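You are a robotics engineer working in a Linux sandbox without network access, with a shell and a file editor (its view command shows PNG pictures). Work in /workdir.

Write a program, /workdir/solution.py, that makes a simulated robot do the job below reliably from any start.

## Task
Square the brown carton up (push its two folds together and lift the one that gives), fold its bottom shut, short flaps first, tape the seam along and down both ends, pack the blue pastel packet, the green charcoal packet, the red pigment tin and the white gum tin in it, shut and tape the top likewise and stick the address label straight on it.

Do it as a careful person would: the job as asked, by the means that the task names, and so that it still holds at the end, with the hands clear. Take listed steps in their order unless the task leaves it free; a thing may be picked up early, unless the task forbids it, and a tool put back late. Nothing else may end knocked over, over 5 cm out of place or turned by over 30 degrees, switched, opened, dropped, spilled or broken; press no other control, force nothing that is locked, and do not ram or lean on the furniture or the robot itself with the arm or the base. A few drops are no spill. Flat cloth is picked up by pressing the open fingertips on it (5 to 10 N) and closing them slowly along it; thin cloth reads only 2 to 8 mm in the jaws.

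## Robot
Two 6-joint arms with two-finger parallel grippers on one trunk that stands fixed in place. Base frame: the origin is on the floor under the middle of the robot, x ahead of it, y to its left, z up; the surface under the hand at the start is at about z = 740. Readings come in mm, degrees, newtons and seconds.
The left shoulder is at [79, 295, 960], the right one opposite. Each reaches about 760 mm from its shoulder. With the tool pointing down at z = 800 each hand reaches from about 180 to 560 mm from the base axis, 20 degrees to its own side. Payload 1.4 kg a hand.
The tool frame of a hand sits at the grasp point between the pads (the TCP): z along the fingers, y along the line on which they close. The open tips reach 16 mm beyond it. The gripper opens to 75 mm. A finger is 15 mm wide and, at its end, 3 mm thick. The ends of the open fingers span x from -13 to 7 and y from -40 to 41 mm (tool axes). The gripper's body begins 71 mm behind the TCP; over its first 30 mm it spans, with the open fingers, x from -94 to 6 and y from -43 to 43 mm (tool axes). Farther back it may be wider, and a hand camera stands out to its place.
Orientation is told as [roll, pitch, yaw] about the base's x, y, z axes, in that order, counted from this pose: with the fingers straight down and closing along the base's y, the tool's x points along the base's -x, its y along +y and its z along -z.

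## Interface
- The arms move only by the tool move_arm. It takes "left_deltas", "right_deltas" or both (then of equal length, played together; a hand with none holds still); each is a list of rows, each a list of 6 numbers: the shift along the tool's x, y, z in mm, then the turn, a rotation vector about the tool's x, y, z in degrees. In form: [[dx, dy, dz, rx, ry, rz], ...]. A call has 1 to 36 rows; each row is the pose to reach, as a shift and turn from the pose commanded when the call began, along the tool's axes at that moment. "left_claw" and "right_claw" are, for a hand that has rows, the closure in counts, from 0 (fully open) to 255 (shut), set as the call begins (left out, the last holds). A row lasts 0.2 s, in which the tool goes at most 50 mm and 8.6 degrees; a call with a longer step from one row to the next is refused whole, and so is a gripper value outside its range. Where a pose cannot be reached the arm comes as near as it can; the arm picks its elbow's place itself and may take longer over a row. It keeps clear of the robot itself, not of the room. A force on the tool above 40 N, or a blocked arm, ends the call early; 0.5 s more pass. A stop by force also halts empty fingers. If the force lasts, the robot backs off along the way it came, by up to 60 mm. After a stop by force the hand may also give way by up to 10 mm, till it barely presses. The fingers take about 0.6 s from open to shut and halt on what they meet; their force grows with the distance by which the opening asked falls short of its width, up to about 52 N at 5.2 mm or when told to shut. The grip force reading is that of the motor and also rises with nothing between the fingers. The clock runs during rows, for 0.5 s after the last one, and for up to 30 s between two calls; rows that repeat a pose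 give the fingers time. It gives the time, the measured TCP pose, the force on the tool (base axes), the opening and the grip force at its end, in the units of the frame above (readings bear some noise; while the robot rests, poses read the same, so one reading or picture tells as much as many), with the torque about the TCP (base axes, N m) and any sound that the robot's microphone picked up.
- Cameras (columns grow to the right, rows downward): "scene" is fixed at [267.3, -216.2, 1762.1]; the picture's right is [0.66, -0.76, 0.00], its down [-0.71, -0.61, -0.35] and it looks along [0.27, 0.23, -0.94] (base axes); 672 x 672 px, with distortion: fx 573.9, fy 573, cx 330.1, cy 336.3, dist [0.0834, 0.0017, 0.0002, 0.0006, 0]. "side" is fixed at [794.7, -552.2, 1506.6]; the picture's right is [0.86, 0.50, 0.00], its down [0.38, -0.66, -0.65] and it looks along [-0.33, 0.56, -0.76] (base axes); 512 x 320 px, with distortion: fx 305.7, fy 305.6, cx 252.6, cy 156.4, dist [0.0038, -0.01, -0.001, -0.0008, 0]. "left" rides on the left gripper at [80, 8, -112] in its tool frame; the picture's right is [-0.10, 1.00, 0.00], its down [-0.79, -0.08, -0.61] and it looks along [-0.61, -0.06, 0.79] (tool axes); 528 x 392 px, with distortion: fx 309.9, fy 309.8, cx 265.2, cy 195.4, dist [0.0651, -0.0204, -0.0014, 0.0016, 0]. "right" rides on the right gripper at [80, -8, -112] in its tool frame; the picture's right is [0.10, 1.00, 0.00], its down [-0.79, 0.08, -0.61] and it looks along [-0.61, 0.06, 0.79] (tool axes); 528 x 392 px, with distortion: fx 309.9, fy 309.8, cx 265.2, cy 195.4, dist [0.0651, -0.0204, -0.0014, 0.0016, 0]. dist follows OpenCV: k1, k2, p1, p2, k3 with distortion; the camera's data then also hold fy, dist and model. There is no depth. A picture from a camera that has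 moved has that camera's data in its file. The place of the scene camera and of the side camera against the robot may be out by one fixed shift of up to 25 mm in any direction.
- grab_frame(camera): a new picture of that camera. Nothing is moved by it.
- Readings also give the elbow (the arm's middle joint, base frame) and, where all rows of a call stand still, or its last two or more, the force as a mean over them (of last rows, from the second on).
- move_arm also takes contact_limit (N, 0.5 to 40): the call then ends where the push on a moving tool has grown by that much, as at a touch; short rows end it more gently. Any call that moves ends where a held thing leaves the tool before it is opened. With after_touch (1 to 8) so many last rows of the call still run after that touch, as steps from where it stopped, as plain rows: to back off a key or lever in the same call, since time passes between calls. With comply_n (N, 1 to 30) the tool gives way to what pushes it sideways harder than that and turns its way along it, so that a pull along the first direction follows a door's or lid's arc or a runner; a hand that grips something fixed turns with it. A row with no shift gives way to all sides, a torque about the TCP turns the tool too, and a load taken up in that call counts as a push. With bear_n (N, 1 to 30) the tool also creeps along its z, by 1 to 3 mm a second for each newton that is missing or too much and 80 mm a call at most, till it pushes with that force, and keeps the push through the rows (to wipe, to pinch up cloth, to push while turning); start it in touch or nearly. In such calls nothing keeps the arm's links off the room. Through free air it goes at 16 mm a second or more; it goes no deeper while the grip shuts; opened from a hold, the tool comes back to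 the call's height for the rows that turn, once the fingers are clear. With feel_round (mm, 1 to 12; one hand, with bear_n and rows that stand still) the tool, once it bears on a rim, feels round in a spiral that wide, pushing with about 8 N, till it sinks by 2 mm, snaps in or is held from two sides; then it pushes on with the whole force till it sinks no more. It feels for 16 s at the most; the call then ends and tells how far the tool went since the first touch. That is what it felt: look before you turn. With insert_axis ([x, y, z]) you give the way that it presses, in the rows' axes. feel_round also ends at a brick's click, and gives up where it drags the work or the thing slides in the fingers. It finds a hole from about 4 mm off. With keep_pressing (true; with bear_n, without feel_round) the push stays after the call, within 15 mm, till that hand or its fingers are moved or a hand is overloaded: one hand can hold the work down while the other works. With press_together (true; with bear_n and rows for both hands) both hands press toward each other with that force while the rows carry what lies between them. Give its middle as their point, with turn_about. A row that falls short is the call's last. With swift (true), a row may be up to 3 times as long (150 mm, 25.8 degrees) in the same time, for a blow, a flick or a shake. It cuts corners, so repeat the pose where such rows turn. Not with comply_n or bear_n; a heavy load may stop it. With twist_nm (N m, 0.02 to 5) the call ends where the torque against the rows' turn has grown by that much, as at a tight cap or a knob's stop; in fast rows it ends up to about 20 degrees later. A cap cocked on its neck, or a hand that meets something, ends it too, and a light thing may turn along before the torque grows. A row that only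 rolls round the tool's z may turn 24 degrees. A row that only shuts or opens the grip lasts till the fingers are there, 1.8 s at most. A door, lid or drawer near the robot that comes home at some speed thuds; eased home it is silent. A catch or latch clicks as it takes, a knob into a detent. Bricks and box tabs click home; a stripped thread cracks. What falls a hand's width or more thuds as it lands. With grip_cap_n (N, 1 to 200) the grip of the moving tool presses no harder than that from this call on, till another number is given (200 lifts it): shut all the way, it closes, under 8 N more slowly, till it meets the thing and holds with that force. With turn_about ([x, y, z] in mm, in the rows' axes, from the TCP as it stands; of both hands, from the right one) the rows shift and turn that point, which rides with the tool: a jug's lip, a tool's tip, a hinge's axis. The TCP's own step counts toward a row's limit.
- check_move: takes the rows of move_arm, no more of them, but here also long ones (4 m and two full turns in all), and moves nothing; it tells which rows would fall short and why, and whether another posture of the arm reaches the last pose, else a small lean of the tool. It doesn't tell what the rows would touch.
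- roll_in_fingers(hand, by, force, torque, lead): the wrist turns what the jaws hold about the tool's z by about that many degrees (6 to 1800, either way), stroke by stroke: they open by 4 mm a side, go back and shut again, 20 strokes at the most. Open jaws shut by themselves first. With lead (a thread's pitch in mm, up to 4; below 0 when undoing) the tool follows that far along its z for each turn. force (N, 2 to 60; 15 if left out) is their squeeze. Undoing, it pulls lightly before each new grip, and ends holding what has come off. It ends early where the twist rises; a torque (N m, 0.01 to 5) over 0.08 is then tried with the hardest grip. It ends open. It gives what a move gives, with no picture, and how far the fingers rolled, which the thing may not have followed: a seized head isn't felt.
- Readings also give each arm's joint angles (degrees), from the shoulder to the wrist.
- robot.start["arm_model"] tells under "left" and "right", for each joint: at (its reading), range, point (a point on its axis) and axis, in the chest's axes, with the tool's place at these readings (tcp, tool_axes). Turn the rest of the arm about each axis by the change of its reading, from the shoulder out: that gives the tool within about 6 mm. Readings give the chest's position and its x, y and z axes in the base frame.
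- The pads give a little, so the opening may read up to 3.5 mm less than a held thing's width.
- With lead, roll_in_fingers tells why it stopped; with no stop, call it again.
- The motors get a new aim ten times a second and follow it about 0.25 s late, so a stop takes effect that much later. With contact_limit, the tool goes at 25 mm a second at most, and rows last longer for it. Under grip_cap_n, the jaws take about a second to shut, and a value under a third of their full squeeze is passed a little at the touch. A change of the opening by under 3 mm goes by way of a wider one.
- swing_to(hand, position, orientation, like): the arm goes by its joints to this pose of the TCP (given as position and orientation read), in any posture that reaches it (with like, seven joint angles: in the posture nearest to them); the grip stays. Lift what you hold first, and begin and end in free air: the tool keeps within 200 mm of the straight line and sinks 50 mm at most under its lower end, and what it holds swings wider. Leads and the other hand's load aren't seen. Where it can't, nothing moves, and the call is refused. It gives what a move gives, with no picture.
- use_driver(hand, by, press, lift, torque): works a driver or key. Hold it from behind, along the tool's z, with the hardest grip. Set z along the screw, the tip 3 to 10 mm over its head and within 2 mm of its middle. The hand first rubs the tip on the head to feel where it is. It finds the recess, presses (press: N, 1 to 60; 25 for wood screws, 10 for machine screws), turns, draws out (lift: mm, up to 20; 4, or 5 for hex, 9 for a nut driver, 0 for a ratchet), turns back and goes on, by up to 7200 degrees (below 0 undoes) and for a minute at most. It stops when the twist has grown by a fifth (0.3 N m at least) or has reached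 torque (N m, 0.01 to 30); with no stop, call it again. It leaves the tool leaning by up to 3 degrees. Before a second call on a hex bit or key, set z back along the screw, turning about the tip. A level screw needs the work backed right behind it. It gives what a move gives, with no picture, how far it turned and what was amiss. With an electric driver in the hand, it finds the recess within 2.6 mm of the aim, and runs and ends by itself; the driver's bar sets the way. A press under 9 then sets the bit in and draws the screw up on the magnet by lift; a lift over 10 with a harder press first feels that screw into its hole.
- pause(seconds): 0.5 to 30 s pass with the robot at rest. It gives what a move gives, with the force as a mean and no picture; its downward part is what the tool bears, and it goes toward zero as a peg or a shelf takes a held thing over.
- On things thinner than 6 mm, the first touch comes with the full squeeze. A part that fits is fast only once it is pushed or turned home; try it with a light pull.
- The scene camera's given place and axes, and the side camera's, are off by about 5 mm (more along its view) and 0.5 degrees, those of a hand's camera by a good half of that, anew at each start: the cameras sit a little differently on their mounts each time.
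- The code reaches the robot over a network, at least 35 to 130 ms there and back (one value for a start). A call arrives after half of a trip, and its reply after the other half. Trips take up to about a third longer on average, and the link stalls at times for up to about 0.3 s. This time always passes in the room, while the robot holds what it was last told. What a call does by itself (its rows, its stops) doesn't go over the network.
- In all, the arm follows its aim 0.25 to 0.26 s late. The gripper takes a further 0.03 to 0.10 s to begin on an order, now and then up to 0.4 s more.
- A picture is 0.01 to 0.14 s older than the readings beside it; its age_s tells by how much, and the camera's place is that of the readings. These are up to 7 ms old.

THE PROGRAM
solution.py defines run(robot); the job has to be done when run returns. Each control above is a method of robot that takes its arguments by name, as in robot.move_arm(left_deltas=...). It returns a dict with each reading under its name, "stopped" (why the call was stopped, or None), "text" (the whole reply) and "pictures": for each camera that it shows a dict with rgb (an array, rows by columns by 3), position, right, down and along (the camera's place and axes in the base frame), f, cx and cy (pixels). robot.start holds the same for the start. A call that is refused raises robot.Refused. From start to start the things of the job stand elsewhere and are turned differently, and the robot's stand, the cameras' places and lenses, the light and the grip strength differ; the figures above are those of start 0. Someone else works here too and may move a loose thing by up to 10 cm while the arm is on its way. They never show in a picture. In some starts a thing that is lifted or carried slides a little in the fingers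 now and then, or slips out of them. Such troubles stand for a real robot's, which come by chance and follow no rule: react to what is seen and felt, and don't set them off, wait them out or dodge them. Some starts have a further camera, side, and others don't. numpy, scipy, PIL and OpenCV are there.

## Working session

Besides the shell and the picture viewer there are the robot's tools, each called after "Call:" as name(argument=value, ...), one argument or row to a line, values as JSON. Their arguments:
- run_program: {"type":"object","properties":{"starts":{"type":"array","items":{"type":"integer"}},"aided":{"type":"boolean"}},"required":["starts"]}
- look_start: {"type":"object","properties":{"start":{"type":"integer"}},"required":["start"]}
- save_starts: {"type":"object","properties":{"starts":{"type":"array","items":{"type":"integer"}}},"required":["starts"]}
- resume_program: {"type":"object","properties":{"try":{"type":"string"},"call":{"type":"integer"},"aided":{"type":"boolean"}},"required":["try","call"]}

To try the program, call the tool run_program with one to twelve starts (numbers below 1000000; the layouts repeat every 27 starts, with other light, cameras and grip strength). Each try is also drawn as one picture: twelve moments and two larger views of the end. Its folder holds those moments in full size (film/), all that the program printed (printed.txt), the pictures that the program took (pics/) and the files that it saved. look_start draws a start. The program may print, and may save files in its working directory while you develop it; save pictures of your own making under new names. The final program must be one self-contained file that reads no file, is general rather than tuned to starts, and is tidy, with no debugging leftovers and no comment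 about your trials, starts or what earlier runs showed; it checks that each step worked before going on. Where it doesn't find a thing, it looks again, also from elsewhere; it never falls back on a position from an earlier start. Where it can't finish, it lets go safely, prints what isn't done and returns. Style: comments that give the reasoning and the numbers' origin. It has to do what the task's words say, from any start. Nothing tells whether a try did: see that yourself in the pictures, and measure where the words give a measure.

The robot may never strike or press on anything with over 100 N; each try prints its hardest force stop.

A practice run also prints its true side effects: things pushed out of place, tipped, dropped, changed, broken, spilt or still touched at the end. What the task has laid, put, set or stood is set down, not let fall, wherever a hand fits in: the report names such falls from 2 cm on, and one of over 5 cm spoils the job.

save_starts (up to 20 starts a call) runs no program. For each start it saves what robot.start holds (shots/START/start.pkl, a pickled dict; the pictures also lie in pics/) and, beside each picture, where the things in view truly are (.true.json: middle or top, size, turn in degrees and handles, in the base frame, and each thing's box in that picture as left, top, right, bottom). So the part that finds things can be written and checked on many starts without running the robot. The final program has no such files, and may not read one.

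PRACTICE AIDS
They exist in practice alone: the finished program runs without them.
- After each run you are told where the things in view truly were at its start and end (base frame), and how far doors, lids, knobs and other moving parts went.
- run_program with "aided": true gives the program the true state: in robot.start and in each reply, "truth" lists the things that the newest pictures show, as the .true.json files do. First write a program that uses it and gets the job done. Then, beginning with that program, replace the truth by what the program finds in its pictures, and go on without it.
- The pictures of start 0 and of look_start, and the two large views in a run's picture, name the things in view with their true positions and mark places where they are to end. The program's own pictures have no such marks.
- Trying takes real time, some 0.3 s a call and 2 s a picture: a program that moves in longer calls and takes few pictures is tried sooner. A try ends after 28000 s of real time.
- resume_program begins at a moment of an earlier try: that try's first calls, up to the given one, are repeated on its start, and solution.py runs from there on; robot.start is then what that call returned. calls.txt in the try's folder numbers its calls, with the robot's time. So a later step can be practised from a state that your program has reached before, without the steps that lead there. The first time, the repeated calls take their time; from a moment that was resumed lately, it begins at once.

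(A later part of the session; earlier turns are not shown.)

```bash
cd /workdir && cat src/50_motion.py src/55_choosing.py
```

```text
# ---------------------------------------------------------------- moving

class GiveUp(Exception):
    """A step could not be done."""


def fixed(shape):
    return Part(shape, (ORIGIN, np.eye(3)), None)


class Room:
    """What the arms must keep clear of, as boxes."""

    # The robot's own bench, which carries the arms, and the space over it that the robot guards:
    # with room to spare, and as closely as check_move shows it.
    BENCH = fixed(block(-200, 170, -390, 390, 0, 919))
    WIDE_GUARD = [fixed(block(-200, 110, -120, 120, 0, 1050))]
    CLOSE_GUARD = [fixed(block(-200, 10, -150, 150, 0, 1150)), fixed(block(5, 115, 245, 355, 0, 1030))]

    def __init__(self, parts, guard=WIDE_GUARD):
        parts = [self.BENCH, *guard, *parts]
        self.axes = np.hstack([part.pose[1] for part in parts]).astype(np.float32)
        self.middles = np.hstack([part.pose[0] @ part.pose[1] + part.shape.middle for part in parts]).astype(np.float32)
        self.halves = np.hstack([part.shape.half for part in parts]).astype(np.float32)

    def gaps(self, centres, radii):
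        """Distance of each ball from the nearest box or the table."""
        over = np.abs(centres.astype(np.float32) @ self.axes - self.middles) - self.halves
        x, y, z = (np.maximum(over[..., k::3], 0) for k in range(3))
        return np.minimum(np.sqrt((x * x + y * y + z * z).min(-1)), centres[..., 2] - TABLE) - radii


def ball_gap(a, b):
    """Least distance between two sets of balls."""
    squares = (a[0] ** 2).sum(-1)[..., :, None] + (b[0] ** 2).sum(-1)[..., None, :] - 2 * a[0] @ transposed(b[0])
    return (np.sqrt(np.maximum(squares, 0)) - a[1][:, None] - b[1]).min((-1, -2))


def other(hand):
    return HANDS[hand == "left"]


# About how many mm the hand's farthest point goes for a degree of each joint.
SWEEP = vec(8, 8, 7, 4.5, 3.5, 2)
# The joints' stiffness in N m per degree, their friction in degrees (a fixed part and a part per N m),
# and how far they sink for each N m of gravity; all from comparing commands with readings.
STIFFNESS = np.radians(vec(80, 80, 80, 10, 10, 10))
FRICTION, FRICTION_RISE = vec(0.33, 0.16, 0.56, 0.8, 0.85, 0.85), vec(0.13, 0.18, 0.13, 1, 1, 1)
SINKING = vec(0, 0.035, 0.05, 0.1, 0.65, 0.3)
# A row may go 50 mm and 8.6 degrees.
ROW_SHIFT, ROW_TURN, MOST_ROWS = 46, 8.1, 36

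Goal = namedtuple("Goal", "place axes force", defaults=(None, ORIGIN))


def between(a, b, n):
    return a + np.outer(np.arange(1, n + 1) / n, b - a)


def find_way(start, end, gap, margin):
    """Postures from start to end, joined by straight lines on which gap(postures) stays over the margin.

    Near an end that is itself closer than that, no more is asked than to draw away.
    """
    ends = np.array([start, end])
    at_ends = gap(ends) - 1.5

    def distance(a, b):
        return norm((a - b) * SWEEP)

    def free_part(a, b):
        way = between(a, b, int(distance(a, b) / 18) + 1)
        need = np.minimum(margin, (at_ends + 0.12 * distance(way[:, None], ends)).min(1))
        return way[:np.r_[gap(way) < need, True].argmax()], len(way)

    def free(a, b):
        way, n = free_part(a, b)
        return len(way) == n

    if free(start, end):
        return [end]
    rng = np.random.default_rng(0)
    trees = [[start], [end]]
    parents = [[-1], [-1]]

    def grow(k, target):
        i = int(np.argmin(distance(np.array(trees[k]), target)))
        way, n = free_part(trees[k][i], target)
        for q in way[::-4][::-1]:
            trees[k].append(q)
            parents[k].append(i)
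            i = len(trees[k]) - 1
        return i, len(way) == n

    def branch(k, i):
        return [] if i < 0 else branch(k, parents[k][i]) + [trees[k][i]]

    for count in range(600):
        k = count % 2
        target = trees[k][rng.integers(len(trees[k]))] + rng.normal(0, 18, 6) - vec(0, 8, 0, 0, 0, 0)
        i = grow(k, target.clip(RANGE[:, 0] + 2, RANGE[:, 1] - 2))[0]
        j, met = grow(1 - k, trees[k][i])
        if met:
            way = (branch(k, i) + branch(1 - k, j)[-2::-1])[::1 - 2 * k]
            break
    else:
        return None
    for sweep in range(3):
        if sweep:
            way = [start, *np.vstack([between(a, b, 5) for a, b in zip(way, way[1:])])]
        short, i = [way[0]], 0
        while i < len(way) - 1:
            i = next((j for j in range(len(way) - 1, i + 1, -1) if free(way[i], way[j])), i + 1)
            short.append(way[i])
        way = short
    return way[1:]


class Drive:
    """What one arm has been told, and the allowance for its soft, sticking joints."""

    def __init__(self, arm, q):
        self.arm = arm
        self.aim = q                    # the joint readings that are wanted
        self.sent = q                   # the joint angles that are commanded
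        self.force = ORIGIN             # the wanted push on the work
        self.sense = np.zeros(6)        # the way in which each joint moved last
        self.trim = np.zeros(6)
        # Learnt for each joint: the error of FRICTION as a share of it, and a fixed offset.
        self.learnt = np.zeros((6, 2))
        self.doubt = np.tile(np.diag([0.2, 0.3]) ** 2, (6, 1, 1))

    def allowances(self, q, force):
        """The lead that holds posture and force, and the further lead that overcomes friction."""
        c = nominal_chain(self.arm.hand, q)
        bare, loaded = gravity_torques(c, NO_LOAD), gravity_torques(c, self.arm.load)
        push = torques(c, c.place + c.axes @ self.arm.point, force)
        lead = (push + bare - loaded) / STIFFNESS - SINKING * bare + self.learnt[:, 1] + self.trim
        return lead, (FRICTION + FRICTION_RISE * np.abs(loaded - push)) * (1 + self.learnt[:, 0])

    def commands(self, qs, forces):
        lead, friction = self.allowances(qs, forces)
        senses = []
        for step in np.diff(np.vstack([self.aim, qs]), axis=0):
            self.sense = np.where(np.abs(step) > 0.02, np.sign(step), self.sense)
            senses.append(self.sense)
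        self.aim, self.force = qs[-1], forces[-1]
        return (qs + lead + friction * senses).clip(RANGE[:, 0] + 0.3, RANGE[:, 1] - 0.3)

    def learn(self, q, moved):
        """One Kalman step for each joint that has come to rest after a clear move through free air."""
        row = np.c_[self.sense * self.allowances(q, ORIGIN)[1], np.ones(6)] * moved[:, None]
        self.doubt = self.doubt + np.diag([0.02, 0.04]) ** 2
        gain = apply(self.doubt, row)
        gain /= ((gain * row).sum(1) + 0.25 ** 2)[:, None]
        self.learnt += gain * (self.aim - q).clip(-3, 3)[:, None]
        self.doubt = self.doubt - gain[:, :, None] * (row[:, None, :] @ self.doubt)

    def felt(self, q):
        """The push on the work, from how far the joints lag behind their commands."""
        c = nominal_chain(self.arm.hand, q)
        lead, friction = self.allowances(q, ORIGIN)
        J = np.cross(c.hinges, c.place + c.axes @ self.arm.point - c.points) / 1000 / STIFFNESS[:, None]
        return np.linalg.lstsq(J / friction[:, None], (self.sent - q - lead) / friction, rcond=None)[0]


class Body:
    """The two arms, moved by goals for their true tool poses."""

    def __init__(self, robot):
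        self.robot, self.reply = robot, robot.start
        self.arms = {hand: Arm(hand) for hand in HANDS}
        self.drives = {hand: Drive(self.arms[hand], self.q(hand)) for hand in HANDS}
        self.heard = []

    def q(self, hand):
        return np.array(self.reply[hand + "_joint angles"], float)[JOINTS]

    def pose(self, hand):
        return self.arms[hand].pose(self.q(hand))

    def aim(self, hand):
        return Goal(*self.arms[hand].pose(self.drives[hand].aim), self.drives[hand].force)

    def felt(self, hand):
        return self.drives[hand].felt(self.q(hand))

    def opening(self, hand):
        return self.reply[hand + "_opening"]

    def note(self, reply):
        self.reply = reply
        self.heard += re.findall(r"rip|snap|thud", str(reply.get("heard", "")))

    def wait(self, seconds):
        self.note(self.robot.pause(seconds=seconds))

    def send(self, commands, openings=None, **options):
        """Play rows of commanded joint angles.  False if the robot ended the move early."""
        ways = {hand: np.vstack([self.drives[hand].sent, qs]) for hand, qs in commands.items()}
        splits = 1
        for hand, way in ways.items():
            c = nominal_chain(hand, way)
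            steps = pose_step((c.place[:-1], c.axes[:-1]), (c.place[1:], c.axes[1:]))
            splits = np.maximum(splits, np.ceil(np.maximum(norm(steps[:, :3]) / ROW_SHIFT, norm(steps[:, 3:]) / ROW_TURN)))
        ways = {hand: np.vstack([between(a, b, int(n)) for a, b, n in zip(way, way[1:], splits)])
                for hand, way in ways.items()}
        for hand, opening in (openings or {}).items():
            self.arms[hand].opening = max(opening, 0)
            options[hand + "_claw"] = int(round(255 * (1 - np.clip(opening, 0, 75) / 75)))
        for first in range(0, int(splits.sum()), MOST_ROWS):
            for hand, way in ways.items():
                rows, drive = way[first:first + MOST_ROWS], self.drives[hand]
                options[hand + "_deltas"] = pose_step(nominal_chain(hand, drive.sent), nominal_chain(hand, rows)).tolist()
                drive.sent = rows[-1]
            self.note(self.robot.move_arm(**options))
            fell_short = any("out of reach" in key for key in self.reply)
            if self.reply["stopped"] or fell_short:
                # From here on the robot counts from where the hands are.
                for hand in ways:
                    drive = self.drives[hand]
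                    drive.aim = drive.sent = self.q(hand)
                    drive.force, drive.trim = ORIGIN, np.zeros(6)
                    drive.doubt = drive.doubt + fell_short * np.diag([0, 1.0])
                return False
        return True

    def play(self, ways, openings=None, **options):
        """Follow, for each hand, rows of (wanted joint readings, wanted push); the shorter way waits at its end."""
        n = max(len(qs) for qs, _ in ways.values())
        padded = {hand: [np.pad(rows, ((0, n - len(rows)), (0, 0)), "edge") for rows in way] for hand, way in ways.items()}
        return self.send({hand: self.drives[hand].commands(*way) for hand, way in padded.items()}, openings, **options)

    def move(self, goals, openings=None, step=25, rows=1, rest=0, **options):
        """Straight lines through each hand's goals, all hands keeping in step.

        A line takes at least so many rows, none longer than step; rest adds rows that stand still.
        """
        goals = {hand: [way] if isinstance(way, Goal) else list(way) for hand, way in goals.items()}
        last = {hand: self.aim(hand) for hand in goals}
        lines = {hand: [] for hand in goals}
        for stage in zip(*goals.values()):
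            stage = {hand: goal._replace(axes=last[hand].axes) if goal.axes is None else goal
                     for hand, goal in zip(goals, stage)}
            steps = {hand: pose_step(last[hand], goal) for hand, goal in stage.items()}
            n = int(np.ceil(max(rows, *(max(norm(s[:3]) / step, norm(s[3:]) / 7) for s in steps.values()))))
            for hand, goal in stage.items():
                lines[hand].append((*stepped(last[hand], between(np.zeros(6), steps[hand], n)),
                                    between(last[hand].force, goal.force, n)))
            last = stage
        ways = {}
        for hand, line in lines.items():
            places, axes, forces = (np.concatenate(column + (column[-1][-1:],) * rest) for column in zip(*line))
            qs, margins = self.arms[hand].joints(places, axes)
            if margins.min() < -8:
                raise GiveUp(f"the {hand} hand cannot reach {places[margins.argmin()].round()}")
            ways[hand] = qs.clip(RANGE[:, 0], RANGE[:, 1]), forces
        if not self.play(ways, openings, **options) and self.reply["stopped"]:
            raise GiveUp("a move was stopped: " + self.reply["stopped"])

    def grip(self, hand, opening, rows=3, **options):
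        return self.send({hand: [self.drives[hand].sent] * rows}, {hand: opening}, **options)

    def settle(self, *hands, within=1.5):
        """Take out what is left between aim and reading, in free air."""
        for _ in range(3):
            commands = {}
            for hand in hands:
                drive = self.drives[hand]
                miss = drive.aim - self.q(hand)
                if norm(self.aim(hand).place - self.pose(hand)[0]) > within or np.abs(miss).max() > 1:
                    far = np.abs(miss) * SWEEP > 0.8
                    drive.trim = drive.trim + far * miss * np.where(np.sign(miss) == drive.sense, 0.9, 0.3)
                    drive.sense = np.where(far, np.sign(miss), drive.sense)
                    commands[hand] = drive.commands(np.tile(drive.aim, (2, 1)), np.tile(drive.force, (2, 1)))
            if not commands:
                return
            self.send(commands)

    def gap_function(self, hand, room, beside):
        """How near postures of one arm come to the room and to the other arm at the posture beside."""
        others = self.arms[other(hand)].balls(beside)

        def gap(qs):
            balls = self.arms[hand].balls(qs)
            return np.minimum(room.gaps(*balls).min(-1), ball_gap(balls, others) - 8)
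        return gap

    def paced(self, hand, way):
        """Rows along a chain of postures, slower at its corners so that they are not cut."""
        rows = []
        for a, b in zip([self.drives[hand].aim, *way], way):
            fine = nominal_chain(hand, np.vstack([a, between(a, b, 8)]))
            steps = pose_step((fine.place[:-1], fine.axes[:-1]), (fine.place[1:], fine.axes[1:]))
            n = int(8 * max(norm(steps[:, :3]).max() / 43, norm(steps[:, 3:]).max() / 7.6)) + 1
            rows.append(a + np.outer(np.r_[np.arange(0.5, n), n] / n, b - a))
        return np.vstack(rows)

    def travel(self, targets, room, openings=None, margin=20):
        """Take the hands through free air to postures or goals, together where that is safe."""
        targets = {hand: self.arms[hand].joints(*target[:2])[0] if isinstance(target, Goal) else target
                   for hand, target in targets.items()}
        targets = {hand: q.clip(RANGE[:, 0] + 0.5, RANGE[:, 1] - 0.5) for hand, q in targets.items()
                   if hand in (openings or {}) or np.abs(q - self.drives[hand].aim).max() > 0.1}
        if not targets:
            return
        for hand, opening in (openings or {}).items():
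            self.arms[hand].opening = max(opening, self.arms[hand].opening)
        for order in (list(targets), list(targets)[::-1])[:len(targets)]:
            now, ways = {hand: self.drives[hand].aim for hand in HANDS}, {}
            for hand in order:
                gap = self.gap_function(hand, room, now[other(hand)])
                way = gap(targets[hand]) > -4 and find_way(now[hand], targets[hand], gap, margin)
                if not way:
                    break
                ways[hand], now[hand] = self.paced(hand, way), targets[hand]
            else:
                break
        else:
            raise GiveUp("no free way for the " + " and ".join(targets) + " hand")
        if len(ways) == 2:
            # The second hand sets off as early as it can without meeting the first.
            first, second = order
            for delay in (*range(0, len(ways[first]), 3), len(ways[first])):
                late = np.vstack([np.tile(self.drives[second].aim, (delay, 1)), ways[second]])
                n = max(len(late), len(ways[first]))
                both = [self.arms[hand].balls(np.pad(qs, ((0, n - len(qs)), (0, 0)), "edge"))
                        for hand, qs in ((first, ways[first]), (second, late))]
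                gaps = ball_gap(*both)
                if gaps.min() > min(40, gaps[0] - 3, gaps[-1] - 3):
                    break
            ways[second] = late
        for hand in ways:
            self.drives[hand].trim = np.zeros(6)
        if self.play({hand: (qs, np.zeros((len(qs), 3))) for hand, qs in ways.items()}, openings):
            for hand, qs in ways.items():
                self.drives[hand].learn(self.q(hand), np.abs(qs[-1] - qs[max(0, len(qs) - 6)]) > 1.5)
        elif self.reply["stopped"] or margin > 25:
            raise GiveUp("a move through free air was stopped")
        else:
            self.travel(targets, room, openings, margin + 20)

    def carry_low(self, hand, goal, room):
        """Take what the hand holds to above the goal, no higher than needed, so that a slip would do no harm."""
        here, gap = self.aim(hand), self.gap_function(hand, room, self.drives[other(hand)].aim)
        for rise in (16, 35, 60, 100):
            level = max(goal.place[2] + rise, here.place[2])
            start, end = (Goal(vec(*pose.place[:2], level), pose.axes) for pose in (here, goal))
            q, margin = self.arms[hand].joints(*poses_between(start, end, 30))
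            if margin.min() > 0 and gap(q).min() > min(8, gap(q[[0, -1]]).min() - 1):
                return self.move({hand: [start, end]}, step=25)
        self.move({hand: Goal(here.place + 40 * Z)})
        self.travel({hand: Goal(goal.place + 55 * Z, goal.axes)}, room)


# ---------------------------------------------------------------- choosing postures

def cone(direction, spread, count=9000):
    """Orientations whose fingers point within so many degrees of a direction, and a liking that is -1 at the rim."""
    share, round_it, roll = np.random.default_rng(0).random((3, count))
    return axes_from(direction, vec(1, 2, 3)) @ rz(360 * round_it) @ about(0, spread * share ** 0.5) @ rz(360 * roll), -share


def grid(*values):
    return [a.ravel() for a in np.meshgrid(*values, indexing="ij")]


def ease(arm, places, axes, room, opening=0, touching=False):
    """How well the arm takes poses: 0 at best, down to -2 near its limits or the room, and -inf beyond them."""
    q, margin = arm.joints(places, axes)
    able = margin > 1
    centres, radii = arm.balls(q[able], opening)
    # The hand is placed by its tip, so more clearance is wanted the farther a part is from that.
    wanted = np.minimum(1 + 0.06 * norm(centres - arm.pose(q[able])[0][:, None]), 12)
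    spare = (room.gaps(centres, radii) / wanted)[:, touching * TIP_BALLS:].min(-1) - 1
    score = np.full(margin.shape, -np.inf)
    score[able] = np.where(spare > 0, np.minimum(margin[able] / 10, 1) + np.minimum(spare, 1) - 2, -np.inf)
    return score


def best_of(scores, what):
    if not np.isfinite(scores).any():
        raise GiveUp(f"no posture was found to {what}")
    return np.unravel_index(np.argmax(scores), np.shape(scores))


def steer(arm, places, rooms, cones):
    """Orientations, as steady as may be, in which the shut fingertips alone touch each of the places in turn."""
    layers = []
    for place, room, (choices, liking) in zip(places, rooms, cones):
        score = ease(arm, place, choices, room, touching=True) + liking
        best_of(score, f"bring the {arm.hand} fingertips to {place.round()}")
        kept = np.argsort(-score)[:min(900, np.isfinite(score).sum())]
        # A turn of 10 degrees between two places, of the tool or of the wrist's joints, weighs as much as 0.3 of ease.
        marks = np.c_[2 * choices[kept].reshape(-1, 9), arm.joints(place, choices[kept])[0][:, 3:] / 45]
        total, source = score[kept], None
        if layers:
            before = layers[-1]
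            steps = before[2][:, None] - cdist(before[1], marks, "sqeuclidean")
            total, source = total + steps.max(0), steps.argmax(0)
        layers.append((choices[kept], marks, total, source))
    k, way = np.argmax(layers[-1][2]), []
    for kept, _, _, source in layers[::-1]:
        way.insert(0, kept[k])
        k = None if source is None else source[k]
    return way


def fence(place, away):
    """A wall through the place that keeps a hand from going the given (level) way, where the other hand works."""
    return Part(block(0, 200, -150, 150, -500, 600), (place, rz(heading(away))), None)
```

```bash
cd /workdir && cat src/60_scene.py src/65_places.py src/70_goods.py
```

```text
# ---------------------------------------------------------------- looking

# Joint angles at which an arm waits out of the way, over its own end of the table.
ASIDE = vec(-50, -12, 95, 55, 90, 0)
ORIENTATIONS = cone(-Z, 95, 13000)[0]


def patch(x, y, depth, breadth):
    """A grid of points on the table."""
    return vec(*[(x + i * depth / 2, y + j * breadth / 2, TABLE + 20) for i in (-1, 0, 1) for j in (-1, -0.3, 0.3, 1)])


# Until the things are found, the hands keep out of all the space that they might fill.
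UNKNOWN_ROOM = Room([fixed(block(150, 1200, -900, 900, 0, 810)), fixed(block(500, 1200, -300, 500, 0, 830)),
                     fixed(block(640, 1200, -900, 900, 0, 1020))])
CARTON_AREA, GUN_AREA = patch(430, -200, 330, 520), patch(450, -530, 380, 200)
NEAR_GOODS_AREA, FAR_GOODS_AREA = patch(400, 170, 320, 520), patch(620, 100, 300, 460)
WHOLE_TABLE = [("left", NEAR_GOODS_AREA), ("left", FAR_GOODS_AREA), ("right", CARTON_AREA), ("right", GUN_AREA)]


def resting(build, height=0, shape=()):
    return Thing(build, ((TABLE + height) * Z, np.eye(3)), shape)


# What is searched for: a sample of the thing, and the headings that it may have.
SOUGHT = {"carton": (resting(lying_carton_parts, 0, [FLAT_CORNER] + [0] * 8), np.arange(-150, -29, 4)),
          "gun": (resting(gun_parts, GUN_HEIGHT), np.arange(-60, 90, 5)),
          "label": (resting(label_parts, 75), np.arange(-175, 0, 6)),
          **{name: (resting(build), np.arange(0, 180, 10) if "packet" in name else [0]) for name, build in GOODS.items()}}


def sliding(thing, shift, turn):
    """The spread of a thing that can only slide and turn on the table."""
    return np.r_[shift, shift, 0, 0, 0, turn, np.zeros(len(thing.shape))]


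# A thing in the fingers: its name, the thing as it lay before, the fingertips' pose on it and the width between them.
Held = namedtuple("Held", "name thing grasp width")


class Scene:
    """The robot and all that it knows of the table."""

    def __init__(self, robot):
        self.body = Body(robot)
        self.eyes = Eyes(self.body.arms)
        self.things = {}
        self.turned_over = False
        self.packed = {}            # the goods that are in the carton, with their places in its axes
        self.in_hand = {}           # for each hand that holds a thing, the Held
        self.carton_doubts = []     # other states in which the carton may be, if the present step goes wrong
        self.gun_home = None        # the pose in which the gun lay when it was first taken
        self.edges = None           # x of the table's front edge, y of its left edge
        self.rng = np.random.default_rng(0)
        self.first_views = {hand: self.view_of(hand, robot.start) for hand in HANDS}

    def parts(self, *without):
        return [part for name, thing in self.things.items() if name not in without for part in thing.parts()]

    def room(self, *without):
        return Room(self.parts(*without))

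    def view_of(self, hand, reply):
        body = self.body
        # The other arm is masked out, but not what it holds.
        bare = copy(body.arms[other(hand)])
        bare.held = NOTHING
        return View(reply["pictures"][hand], body.arms[hand], body.q(hand), body.opening(hand), bare.balls(body.q(other(hand))))

    def picture(self, hand):
        return self.view_of(hand, self.body.robot.grab_frame(camera=hand))

    def vantage(self, hand, points, room, distances=(230, 420), unlike=()):
        """A free posture, not far off, from which the camera sees the points, and differently from earlier views."""
        body, lens, n = self.body, self.first_views[hand], len(ORIENTATIONS)
        arm, axes = body.arms[hand], ORIENTATIONS @ MOUNT[hand][1]
        # The lower half of the picture is mostly filled by the fingers.
        sight = apply(axes, unit(self.rng.uniform((-0.3, -0.4, 1), (0.3, -0.05, 1), (n, 3))))
        eye = points.mean(0) - sight * self.rng.uniform(*distances, (n, 1))
        q, margin = arm.joints(eye + apply(ORIENTATIONS, arm.point - MOUNT[hand][0]), ORIENTATIONS)
        q, eye, axes, sight = (a[(margin > 4) & (sight[:, 2] < -0.45)] for a in (q, eye, axes, sight))
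        seen = lens.shows(*lens.project((ORIGIN, np.eye(3)), (points - eye[:, None]) @ axes))
        merit = -0.5 * sight[:, 2] - np.abs(q - body.drives[hand].aim).max(1) / 250
        if unlike:
            merit += np.min([norm(sight - unit(points.mean(0) - self.eyes.camera(view)[0])).clip(max=0.7)
                             + (norm((q - view.q)[:, :5]) / 60 + 2 * (view.hand != hand)).clip(max=1.3)
                             for view in unlike], 0)
        free = body.gap_function(hand, room, body.drives[other(hand)].aim)
        others = body.arms[other(hand)].balls(body.q(other(hand)))
        best = np.argsort(-merit - 3 * seen.mean(1))[:500]
        best = best[free(q[best]) > 30][:120]
        if not len(best):
            raise GiveUp(f"the {hand} hand finds no place to look from")
        rays = points[:, None] + np.linspace(0.12, 0.9, 14)[:, None] * (eye[best, None, None] - points[:, None])
        clear = (room.gaps(rays, 0).min(-1) > 6) & (ball_gap((rays, np.zeros(14)), others) > 10)
        return q[best[np.argmax(merit[best] + 3 * (seen[best] & clear).mean(1))]]

    def look(self, hand, points, room=None, **wishes):
        room = room or self.room()
        for tries_left in (2, 1, 0):
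            try:
                self.body.travel({hand: self.vantage(hand, points, room, **wishes)}, room)
                return self.picture(hand)
            except GiveUp:
                if not tries_left:
                    raise

    def holds(self, hand):
        # The pads give, so the opening reads up to 3.5 mm less than the width.
        return -7 < self.body.opening(hand) - self.in_hand[hand].width < 4

    def check_hold(self, hand):
        if not self.holds(hand):
            raise GiveUp(f"the {self.in_hand[hand].name} is not in the fingers")

    def hover(self, name, hand, grasp, height):
        """Bring the open hand to so high over a grasp of a thing, till its camera agrees to within a few mm."""
        for _ in range(4):
            before = self.things[name]
            if not self.confirm(name, hand):
                raise GiveUp(f"the {name} was no longer in its place")
            place, axes = chained(self.things[name].pose, grasp)
            if norm(self.things[name].place - before.place) < 5 and self.things[name].share > 0.55:
                break
            self.body.move({hand: Goal(place + height * Z, axes)}, rows=2)
        return place, axes

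    def step_aside(self, *hands):
        self.body.travel({hand: ASIDE for hand in hands}, self.room())

    def search(self, name, views, learn=False, spread=(7, 5)):
        """Search the whole table for a thing, and note where it is.  False if the views do not show it."""
        sample, yaws = SOUGHT[name]
        spread = sliding(sample, spread[0], spread[1] * (len(yaws) > 1))
        for guess, score in candidates(self.eyes, views, sample, yaws, self.edges, self.parts(name)):
            found = self.eyes.fit(guess, views, spread, learn) if score > 0.3 else guess
            if found.share > 0.48:
                self.things[name] = found
                return True
        return False

    def hunt(self, name, views, areas, room=None, **wishes):
        """Search the views for a thing, then further ones of the (hand, area)s till it shows."""
        for hand, area in [*areas, (None, None)]:
            if views and self.search(name, views, **wishes):
                return
            if hand:
                self.body.travel({other(hand): ASIDE}, room or self.room())
                views.append(self.look(hand, area, room, distances=(280, 480), unlike=views))
        raise GiveUp(f"the {name} was not found")

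    def confirm(self, name, *hands):
        """Take a thing's place anew from where the hands are.  False if it had to be found elsewhere."""
        old, views = self.things[name], [self.picture(hand) for hand in hands]
        found = self.eyes.fit(old, views, sliding(old, 5, 4 * (len(SOUGHT[name][1]) > 1)))
        if found.share > 0.5 and norm(found.place - old.place) < 14:
            self.things[name] = found
            return True
        corners = outline_of(old)
        around = patch(*corners.mean(0)[:2], *(np.ptp(corners, axis=0)[:2] + 160))
        views.append(self.look(hands[-1], around, unlike=views))
        self.hunt(name, views, [(hands[0], around), *WHOLE_TABLE])
        return False


def survey(scene):
    """Find everything, from postures that differ enough to tell the arms' errors as well."""
    views = list(scene.first_views.values())
    for hand, areas in (("right", [CARTON_AREA] * 3 + [FAR_GOODS_AREA, CARTON_AREA, CARTON_AREA, GUN_AREA, GUN_AREA]),
                        ("left", [NEAR_GOODS_AREA, FAR_GOODS_AREA] * 2 + [CARTON_AREA] * 4)):
        scene.body.travel({other(hand): ASIDE}, UNKNOWN_ROOM)
        for area in areas:
            views.append(scene.look(hand, area, UNKNOWN_ROOM, distances=(330, 520), unlike=views))
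    interpret(scene, views)


def interpret(scene, views):
    eyes, things = scene.eyes, scene.things
    # The flat carton is large enough to be found while the cameras' poses are still some degrees off.
    scene.edges = table_edges(eyes, views)[0] + 15, 600
    scene.hunt("carton", views, [("left", CARTON_AREA), ("right", CARTON_AREA)], UNKNOWN_ROOM, learn=True, spread=(20, 5))
    scene.edges = table_edges(eyes, views)
    scene.hunt("gun", views, [("right", GUN_AREA)] * 2, UNKNOWN_ROOM, learn=True)
    # Sunlight on the table can look as white as the card, so only the back right is searched for it.
    back_right = scene.edges[0] + 330, 80
    foot, _ = next(candidates(eyes, views, resting(card_foot_parts), np.arange(-111, -68, 3), back_right, scene.parts()))
    things["card"] = Thing(card_parts, foot.pose)
    elsewhere = [("left", FAR_GOODS_AREA), ("left", NEAR_GOODS_AREA), ("right", FAR_GOODS_AREA), ("right", CARTON_AREA)]
    scene.hunt("label", views, elsewhere, UNKNOWN_ROOM, learn=True)
    things["feeder"] = Thing(feeder_parts, chained(things["label"].pose, inverse(LABEL_ON_FEEDER)))
    for name in GOODS:
        scene.hunt(name, views, elsewhere, UNKNOWN_ROOM)
    things["carton"] = eyes.fit(things["carton"], views, sliding(things["carton"], 5, 2))


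# ---------------------------------------------------------------- where to work

def free_plan(outlines, edges=(0, 1000)):
    """A function that tells how far points are from the convex hulls of the outlines and from the table's edges."""
    free = ((PLAN[..., 0] > edges[0]) & (PLAN[..., 1] < edges[1])).astype(np.uint8)
    for points in outlines:
        cv2.fillConvexPoly(free, cv2.convexHull(((points - PLAN[0, 0])[:, 1::-1] / CELL).round().astype(np.int32)), 0)
    distances = CELL * cv2.distanceTransform(free, cv2.DIST_L2, 5)

    def gap(points):
        cells = ((points - PLAN[0, 0])[..., :2] / CELL).round().astype(int).clip(0, np.array(free.shape) - 1)
        return distances[cells[..., 0], cells[..., 1]]
    return gap


def on_table(x, y, yaw):
    return np.stack(np.broadcast_arrays(x, y, TABLE), -1), rz(yaw)


def carried(pose, points):
    return pose[0][..., None, :] + points @ transposed(pose[1])


# The outline of the flat carton, and of that with room for a fingertip beside each fold.
FLAT_OUTLINE = vec(*[(x, y, 0) for x in np.linspace(-120, 290, 18) for y in (-137, 137)],
                   *[(x, y, 0) for x in (-120, 290) for y in np.linspace(-137, 137, 12)])
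SQUARING_OUTLINE = np.vstack([FLAT_OUTLINE, [(x, y, 0) for x in (-175, 325) for y in (-40, 0, 40)]])
FOOTPRINT = block(-124, 124, -89, 89, 0, 1).corners


def squaring_merit(scene, x, y, yaw):
    """How well the flat carton lies for both hands, and so that the right one can get at its bottom flaps after."""
    gap = free_plan([corners_of(part) for part in scene.parts("carton", *GOODS)])
    clear = gap(carried(on_table(x, y, yaw), SQUARING_OUTLINE)).min(-1)
    return (np.minimum(clear - 22, 0) / 10 + np.minimum(x - max(430, scene.edges[0] + 75), 0) / 25
            - ((x - 440) / 70) ** 2 - ((y + 70) / 75) ** 2 - ((yaw + 88) / 14) ** 2)


def choose_places(scene):
    """Where the carton is squared, folded and taped, and where the left hand can reach down into it."""
    x, y, yaw = grid(np.arange(380, 500, 6.0), np.arange(-160, 30, 8.0), np.arange(-100, -69, 3.0))
    k = np.argmax(squaring_merit(scene, x, y, yaw))
    scene.squaring_spot = on_table(x[k], y[k], yaw[k])
    scene.taping_spots = {"bottom": choose_taping_spot(scene, (0, 0)), "top": choose_taping_spot(scene, (90, 90))}
    # Pointing straight down, the left hand reaches 470 mm from its shoulder; its end wall lies 120 mm nearer.
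    x = max(390, scene.edges[0] + 92)
    scene.packing_spot, scene.folding_spot = (on_table(x, 300 - np.sqrt(max(0, reach ** 2 - (x - 60) ** 2)), -90)
                                              for reach in (450, 520))


def carton_zones(scene):
    """The parts of the table that the carton is going to pass over."""
    squaring = np.vstack([carried(pose, SQUARING_OUTLINE) for pose in (scene.squaring_spot, scene.things["carton"].pose)])
    spots = scene.folding_spot, scene.packing_spot, *scene.taping_spots.values()
    working = np.vstack([carried(pose, FOOTPRINT) for pose in spots])
    return [squaring, working] if scene.things["carton"].build is lying_carton_parts else [working]


# ---------------------------------------------------------------- sliding things over the table

# Of cardboard or tin on the table, as the hands feel it.
TABLE_FRICTION = 0.4


def drag_ways(scene, name, tips, target):
    """For each hand, the places and orientations of its fingertips as they slide a thing to the target pose."""
    thing, ways = scene.things[name], {}
    poses = list(zip(*poses_between(thing.pose, target, 3)))
    for hand, tip in tips.items():
        places = [carried(pose, tip)[0] for pose in poses]
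        rooms = [scene.parts(name) + thing.build(pose, thing.shape) for pose in poses]
        if len(tips) == 2:
            for room, place, pose in zip(rooms, places, poses):
                far = carried(pose, tips[other(hand)])[0]
                room.append(fence((place + far) / 2, far - place))
        ways[hand] = list(zip(places, steer(scene.body.arms[hand], places, map(Room, rooms), [cone(-Z, 70)] * 3)))
    return ways


def drag(scene, name, tips, target, press):
    """Slide a thing to the target pose by shut fingertips that press on it at tips (its own axes)."""
    body, ways = scene.body, drag_ways(scene, name, tips, target)
    above = {hand: Goal(way[0][0] + 45 * Z, way[0][1]) for hand, way in ways.items()}
    body.travel({**dict.fromkeys(HANDS, ASIDE), **above}, scene.room(), dict.fromkeys(tips, 75))
    before = scene.things[name].pose
    if not scene.confirm(name, *tips):
        raise GiveUp(f"the {name} was no longer in its place")
    shift = scene.things[name].place - before[0]
    body.move({hand: Goal(way[0][0] + shift + 15 * Z) for hand, way in ways.items()}, dict.fromkeys(tips, 0), rows=5)
    body.settle(*tips)
    body.move({hand: [Goal(way[0][0] + shift + 3 * Z), Goal(way[0][0] + shift, None, -press * Z)]
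               for hand, way in ways.items()}, rows=3)
    pushes = {hand: TABLE_FRICTION * (press + 0.7) * unit(way[-1][0] - way[0][0] + 1e-6) - press * Z
              for hand, way in ways.items()}
    body.move({hand: [Goal(way[0][0] + shift, None, pushes[hand]), *[Goal(*key, pushes[hand]) for key in way[1:]],
                      Goal(*way[-1], -press * Z)] for hand, way in ways.items()}, step=8, rows=3)
    # The lean of the soft arms is taken back before they lift, or they would flick the thing on.
    ends = {hand: body.pose(hand)[0] for hand in tips}
    body.move({hand: [Goal(ends[hand], None, -press * Z), Goal(ends[hand] + 4 * Z), Goal(ends[hand] + 50 * Z)]
               for hand in tips}, rows=2)
    moved = np.mean([ends[hand] - way[-1][0] for hand, way in ways.items()], 0) * vec(1, 1, 0)
    scene.things[name] = Thing(scene.things[name].build, (target[0] + moved, target[1]), scene.things[name].shape)
    for hand in tips:
        body.grip(hand, 75)
    scene.confirm(name, *tips)


# ---------------------------------------------------------------- handling the goods

# Firm enough for things of about 1 N, and a good deal less than the jaws' full squeeze on a cardboard packet.
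GOODS_GRIP = 22


def extent(name):
    """Length, width and height of one of the goods."""
    return 2 * resting(GOODS[name]).parts()[0].shape.half


def foot(name):
    """Points round the foot of one of the goods, in its own axes."""
    ring = rz(np.arange(0, 360, 22.5))[:, :, 0]
    return (ring if "tin" in name else ring / np.abs(ring).max(1)[:, None]) * extent(name) / 2


def grasps(name):
    """Poses of the fingertips on one of the goods (own axes), and the hand's lean in each."""
    yaw, lean = grid(np.arange(0, 360, 5 if "tin" in name else 180), np.arange(-60, 61, 3))
    axes, (c, s), height = rz(yaw) @ about(1, lean) @ DOWN, cs(np.abs(lean)), extent(name)[2]
    # The ends of the pads are to lie on the sides, over the middle, with the tips 5 mm clear of the table.
    # At a great lean the camera comes down to the table, and the grasp has to be higher.
    level = np.max([0 * s + height - 26, 5 + 7 * s, np.minimum(82 * s - 136 * c + 38, height - 6)], 0)
    return (9 * axes[:, :, 2] * vec(1, 1, 0) + np.outer(level, Z), axes), np.abs(lean)


def jaws_for(name):
    return min(75, extent(name)[1] + 24)


def grasp_merits(scene, hand, name, pose=None):
    poses, lean = grasps(name)
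    places, axes = chained(pose or scene.things[name].pose, poses)
    scores = [ease(scene.body.arms[hand], places + up * Z, axes, scene.room(name), jaws_for(name)) for up in (0, 55)]
    return np.min(scores, 0) - (lean / 45) ** 2


def take(scene, hand, name, suits=0):
    """Pick one of the goods up with the best grasp that suits what follows.  Gives the grasp."""
    body, poses = scene.body, grasps(name)[0]
    k = best_of(grasp_merits(scene, hand, name) + suits, f"take the {name}")
    grasp = poses[0][k], poses[1][k]
    place, axes = chained(scene.things[name].pose, grasp)
    body.travel({other(hand): ASIDE, hand: Goal(place + 55 * Z, axes)}, scene.room(), {hand: jaws_for(name)})
    place, axes = scene.hover(name, hand, grasp, 55)
    body.move({hand: Goal(place + 38 * Z, axes)}, rows=2)
    body.settle(hand)
    body.move({hand: Goal(place)}, step=9)
    body.grip(hand, 0, rows=5, grip_cap_n=GOODS_GRIP)
    scene.in_hand[hand] = Held(name, scene.things.pop(name), grasp, extent(name)[1])
    outline = np.vstack([foot(name), foot(name) + extent(name)[2] * Z])
    body.arms[hand].held = np.c_[carried(inverse(grasp), outline) + TIP, np.ones(len(outline))]
    body.move({hand: Goal(place + 16 * Z)}, step=8)
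    scene.check_hold(hand)
    return grasp


def set_down(scene, hand, pose):
    """Lower what the hand holds to the pose, let it go and draw the fingers up clear of it."""
    body, held = scene.body, scene.in_hand[hand]
    place, axes = chained(pose, held.grasp)
    body.move({hand: Goal(place + 12 * Z, axes)}, step=15)
    body.settle(hand)
    body.move({hand: Goal(place - Z, axes, -Z)}, step=5)
    scene.check_hold(hand)
    body.grip(hand, held.width + 12)
    body.arms[hand].empty()
    scene.things[scene.in_hand.pop(hand).name] = Thing(held.thing.build, pose)
    body.move({hand: Goal(place + 45 * Z)}, step=12)


def parking_merit(scene, name, pose):
    """Above 0 where one of the goods is out of the carton's way and the left hand can take it from straight above."""
    points = carried(pose, foot(name))
    from_things = free_plan([corners_of(part) for part in scene.parts(name, "carton")])(points).min(-1)
    from_zones = free_plan(carton_zones(scene), scene.edges)(points).min(-1)
    reach = norm((pose[0] - shoulder("left"))[..., :2])
    # The upright hand has to get down beside the open carton.  That can wait till the first goods are out of the way.
    hand = carried(pose, foot(name) * (52 / extent(name)[0] * 2 if "tin" in name else vec(210, 96, 0) / extent(name)))
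    beside = free_plan([carried(scene.packing_spot, FOOTPRINT)])(hand).min(-1).clip(min=0 if scene.turned_over else 21)
    return np.min([(from_things - 16) / 20, (from_zones - 18) / 20, (beside - 20) / 20, (470 - reach) / 30, (reach - 250) / 30], 0)


def shift_good(scene, hand, name):
    """Carry one of the goods to a parking place or, with the right hand, to where the left one can take over."""
    body, arm = scene.body, scene.body.arms[hand]
    grasp = take(scene, hand, name)
    poses = on_table(*grid(np.arange(220, 640, 10.0), np.arange(-50, 520, 10.0), np.arange(0, 360, 15.0)))
    if hand == "left":
        # Filling the table from its left edge leaves the most room for the others.
        spare, liking = parking_merit(scene, name, poses), poses[0][:, 1] / 400
    else:
        gap = free_plan([corners_of(part) for part in scene.parts(name)], scene.edges)
        spare = (gap(carried(poses, foot(name))).min(-1) - 10) / 20
        liking = -norm((poses[0] - shoulder("left"))[:, :2]).clip(min=470) / 60
    places, axes = chained(poses, grasp)
    q, margin = arm.joints(places, axes)
    merit = np.where((spare > 0) & (margin > 2), 2 * spare.clip(max=1) + liking, -np.inf)
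    merit -= np.abs(q - body.q(hand)).max(1) / 150
    best = np.argsort(-merit)[:1500]
    held, arm.held = arm.held, NOTHING
    scores = merit[best] + np.min([ease(arm, places[best] + up * Z, axes[best], scene.room(name), jaws_for(name))
                                   for up in (0, 45)], 0)
    arm.held = held
    k = best[best_of(scores, f"put the {name} aside")]
    body.carry_low(hand, Goal(places[k], axes[k]), scene.room(name))
    set_down(scene, hand, (poses[0][k], poses[1][k]))


def draw_near(scene, name):
    """Slide one of the goods by the shortest clear line to where a hand can grasp it."""
    thing = scene.things[name]
    gap = free_plan([corners_of(part) for part in scene.parts(name)], scene.edges)
    now = gap(carried(thing.pose, foot(name))).min()
    for length, hand, bend in zip(*grid(np.arange(30, 200, 20), HANDS, [0, 25, -25, 50, -50, 80, -80])):
        way = rz(heading(shoulder(hand) - thing.place) + bend)[:, 0]
        target, short = (thing.place + length * way, thing.axes), (thing.place + (length - 15) * way, thing.axes)
        if (gap(carried(poses_between(thing.pose, target, 12), foot(name))).min() > min(now - 3, 12)
                and min(grasp_merits(scene, hand, name, pose).max() for pose in (target, short)) > -2.5):
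            # Pressed well behind its middle, a tin is further from tipping forward.
            tips = {hand: (extent(name)[2] * Z - 10 * way @ thing.axes)[None]}
            try:
                drag_ways(scene, name, tips, target)
            except GiveUp:
                continue
            return drag(scene, name, tips, target, 4.5)
    raise GiveUp(f"the {name} is out of reach")


def park(scene, name):
    """See that one of the goods lies ready for packing, out of the carton's way."""
    for _ in range(4):
        if parking_merit(scene, name, scene.things[name].pose) > -0.25:
            return
        # What the right hand takes has to be picked up once more, so the left one may strain a little further.
        merits = [grasp_merits(scene, hand, name).max() - 1.0 * (hand == "right") for hand in HANDS]
        if np.isfinite(merits).any():
            shift_good(scene, HANDS[np.argmax(merits)], name)
        else:
            draw_near(scene, name)
    raise GiveUp(f"the {name} could not be put aside")
```

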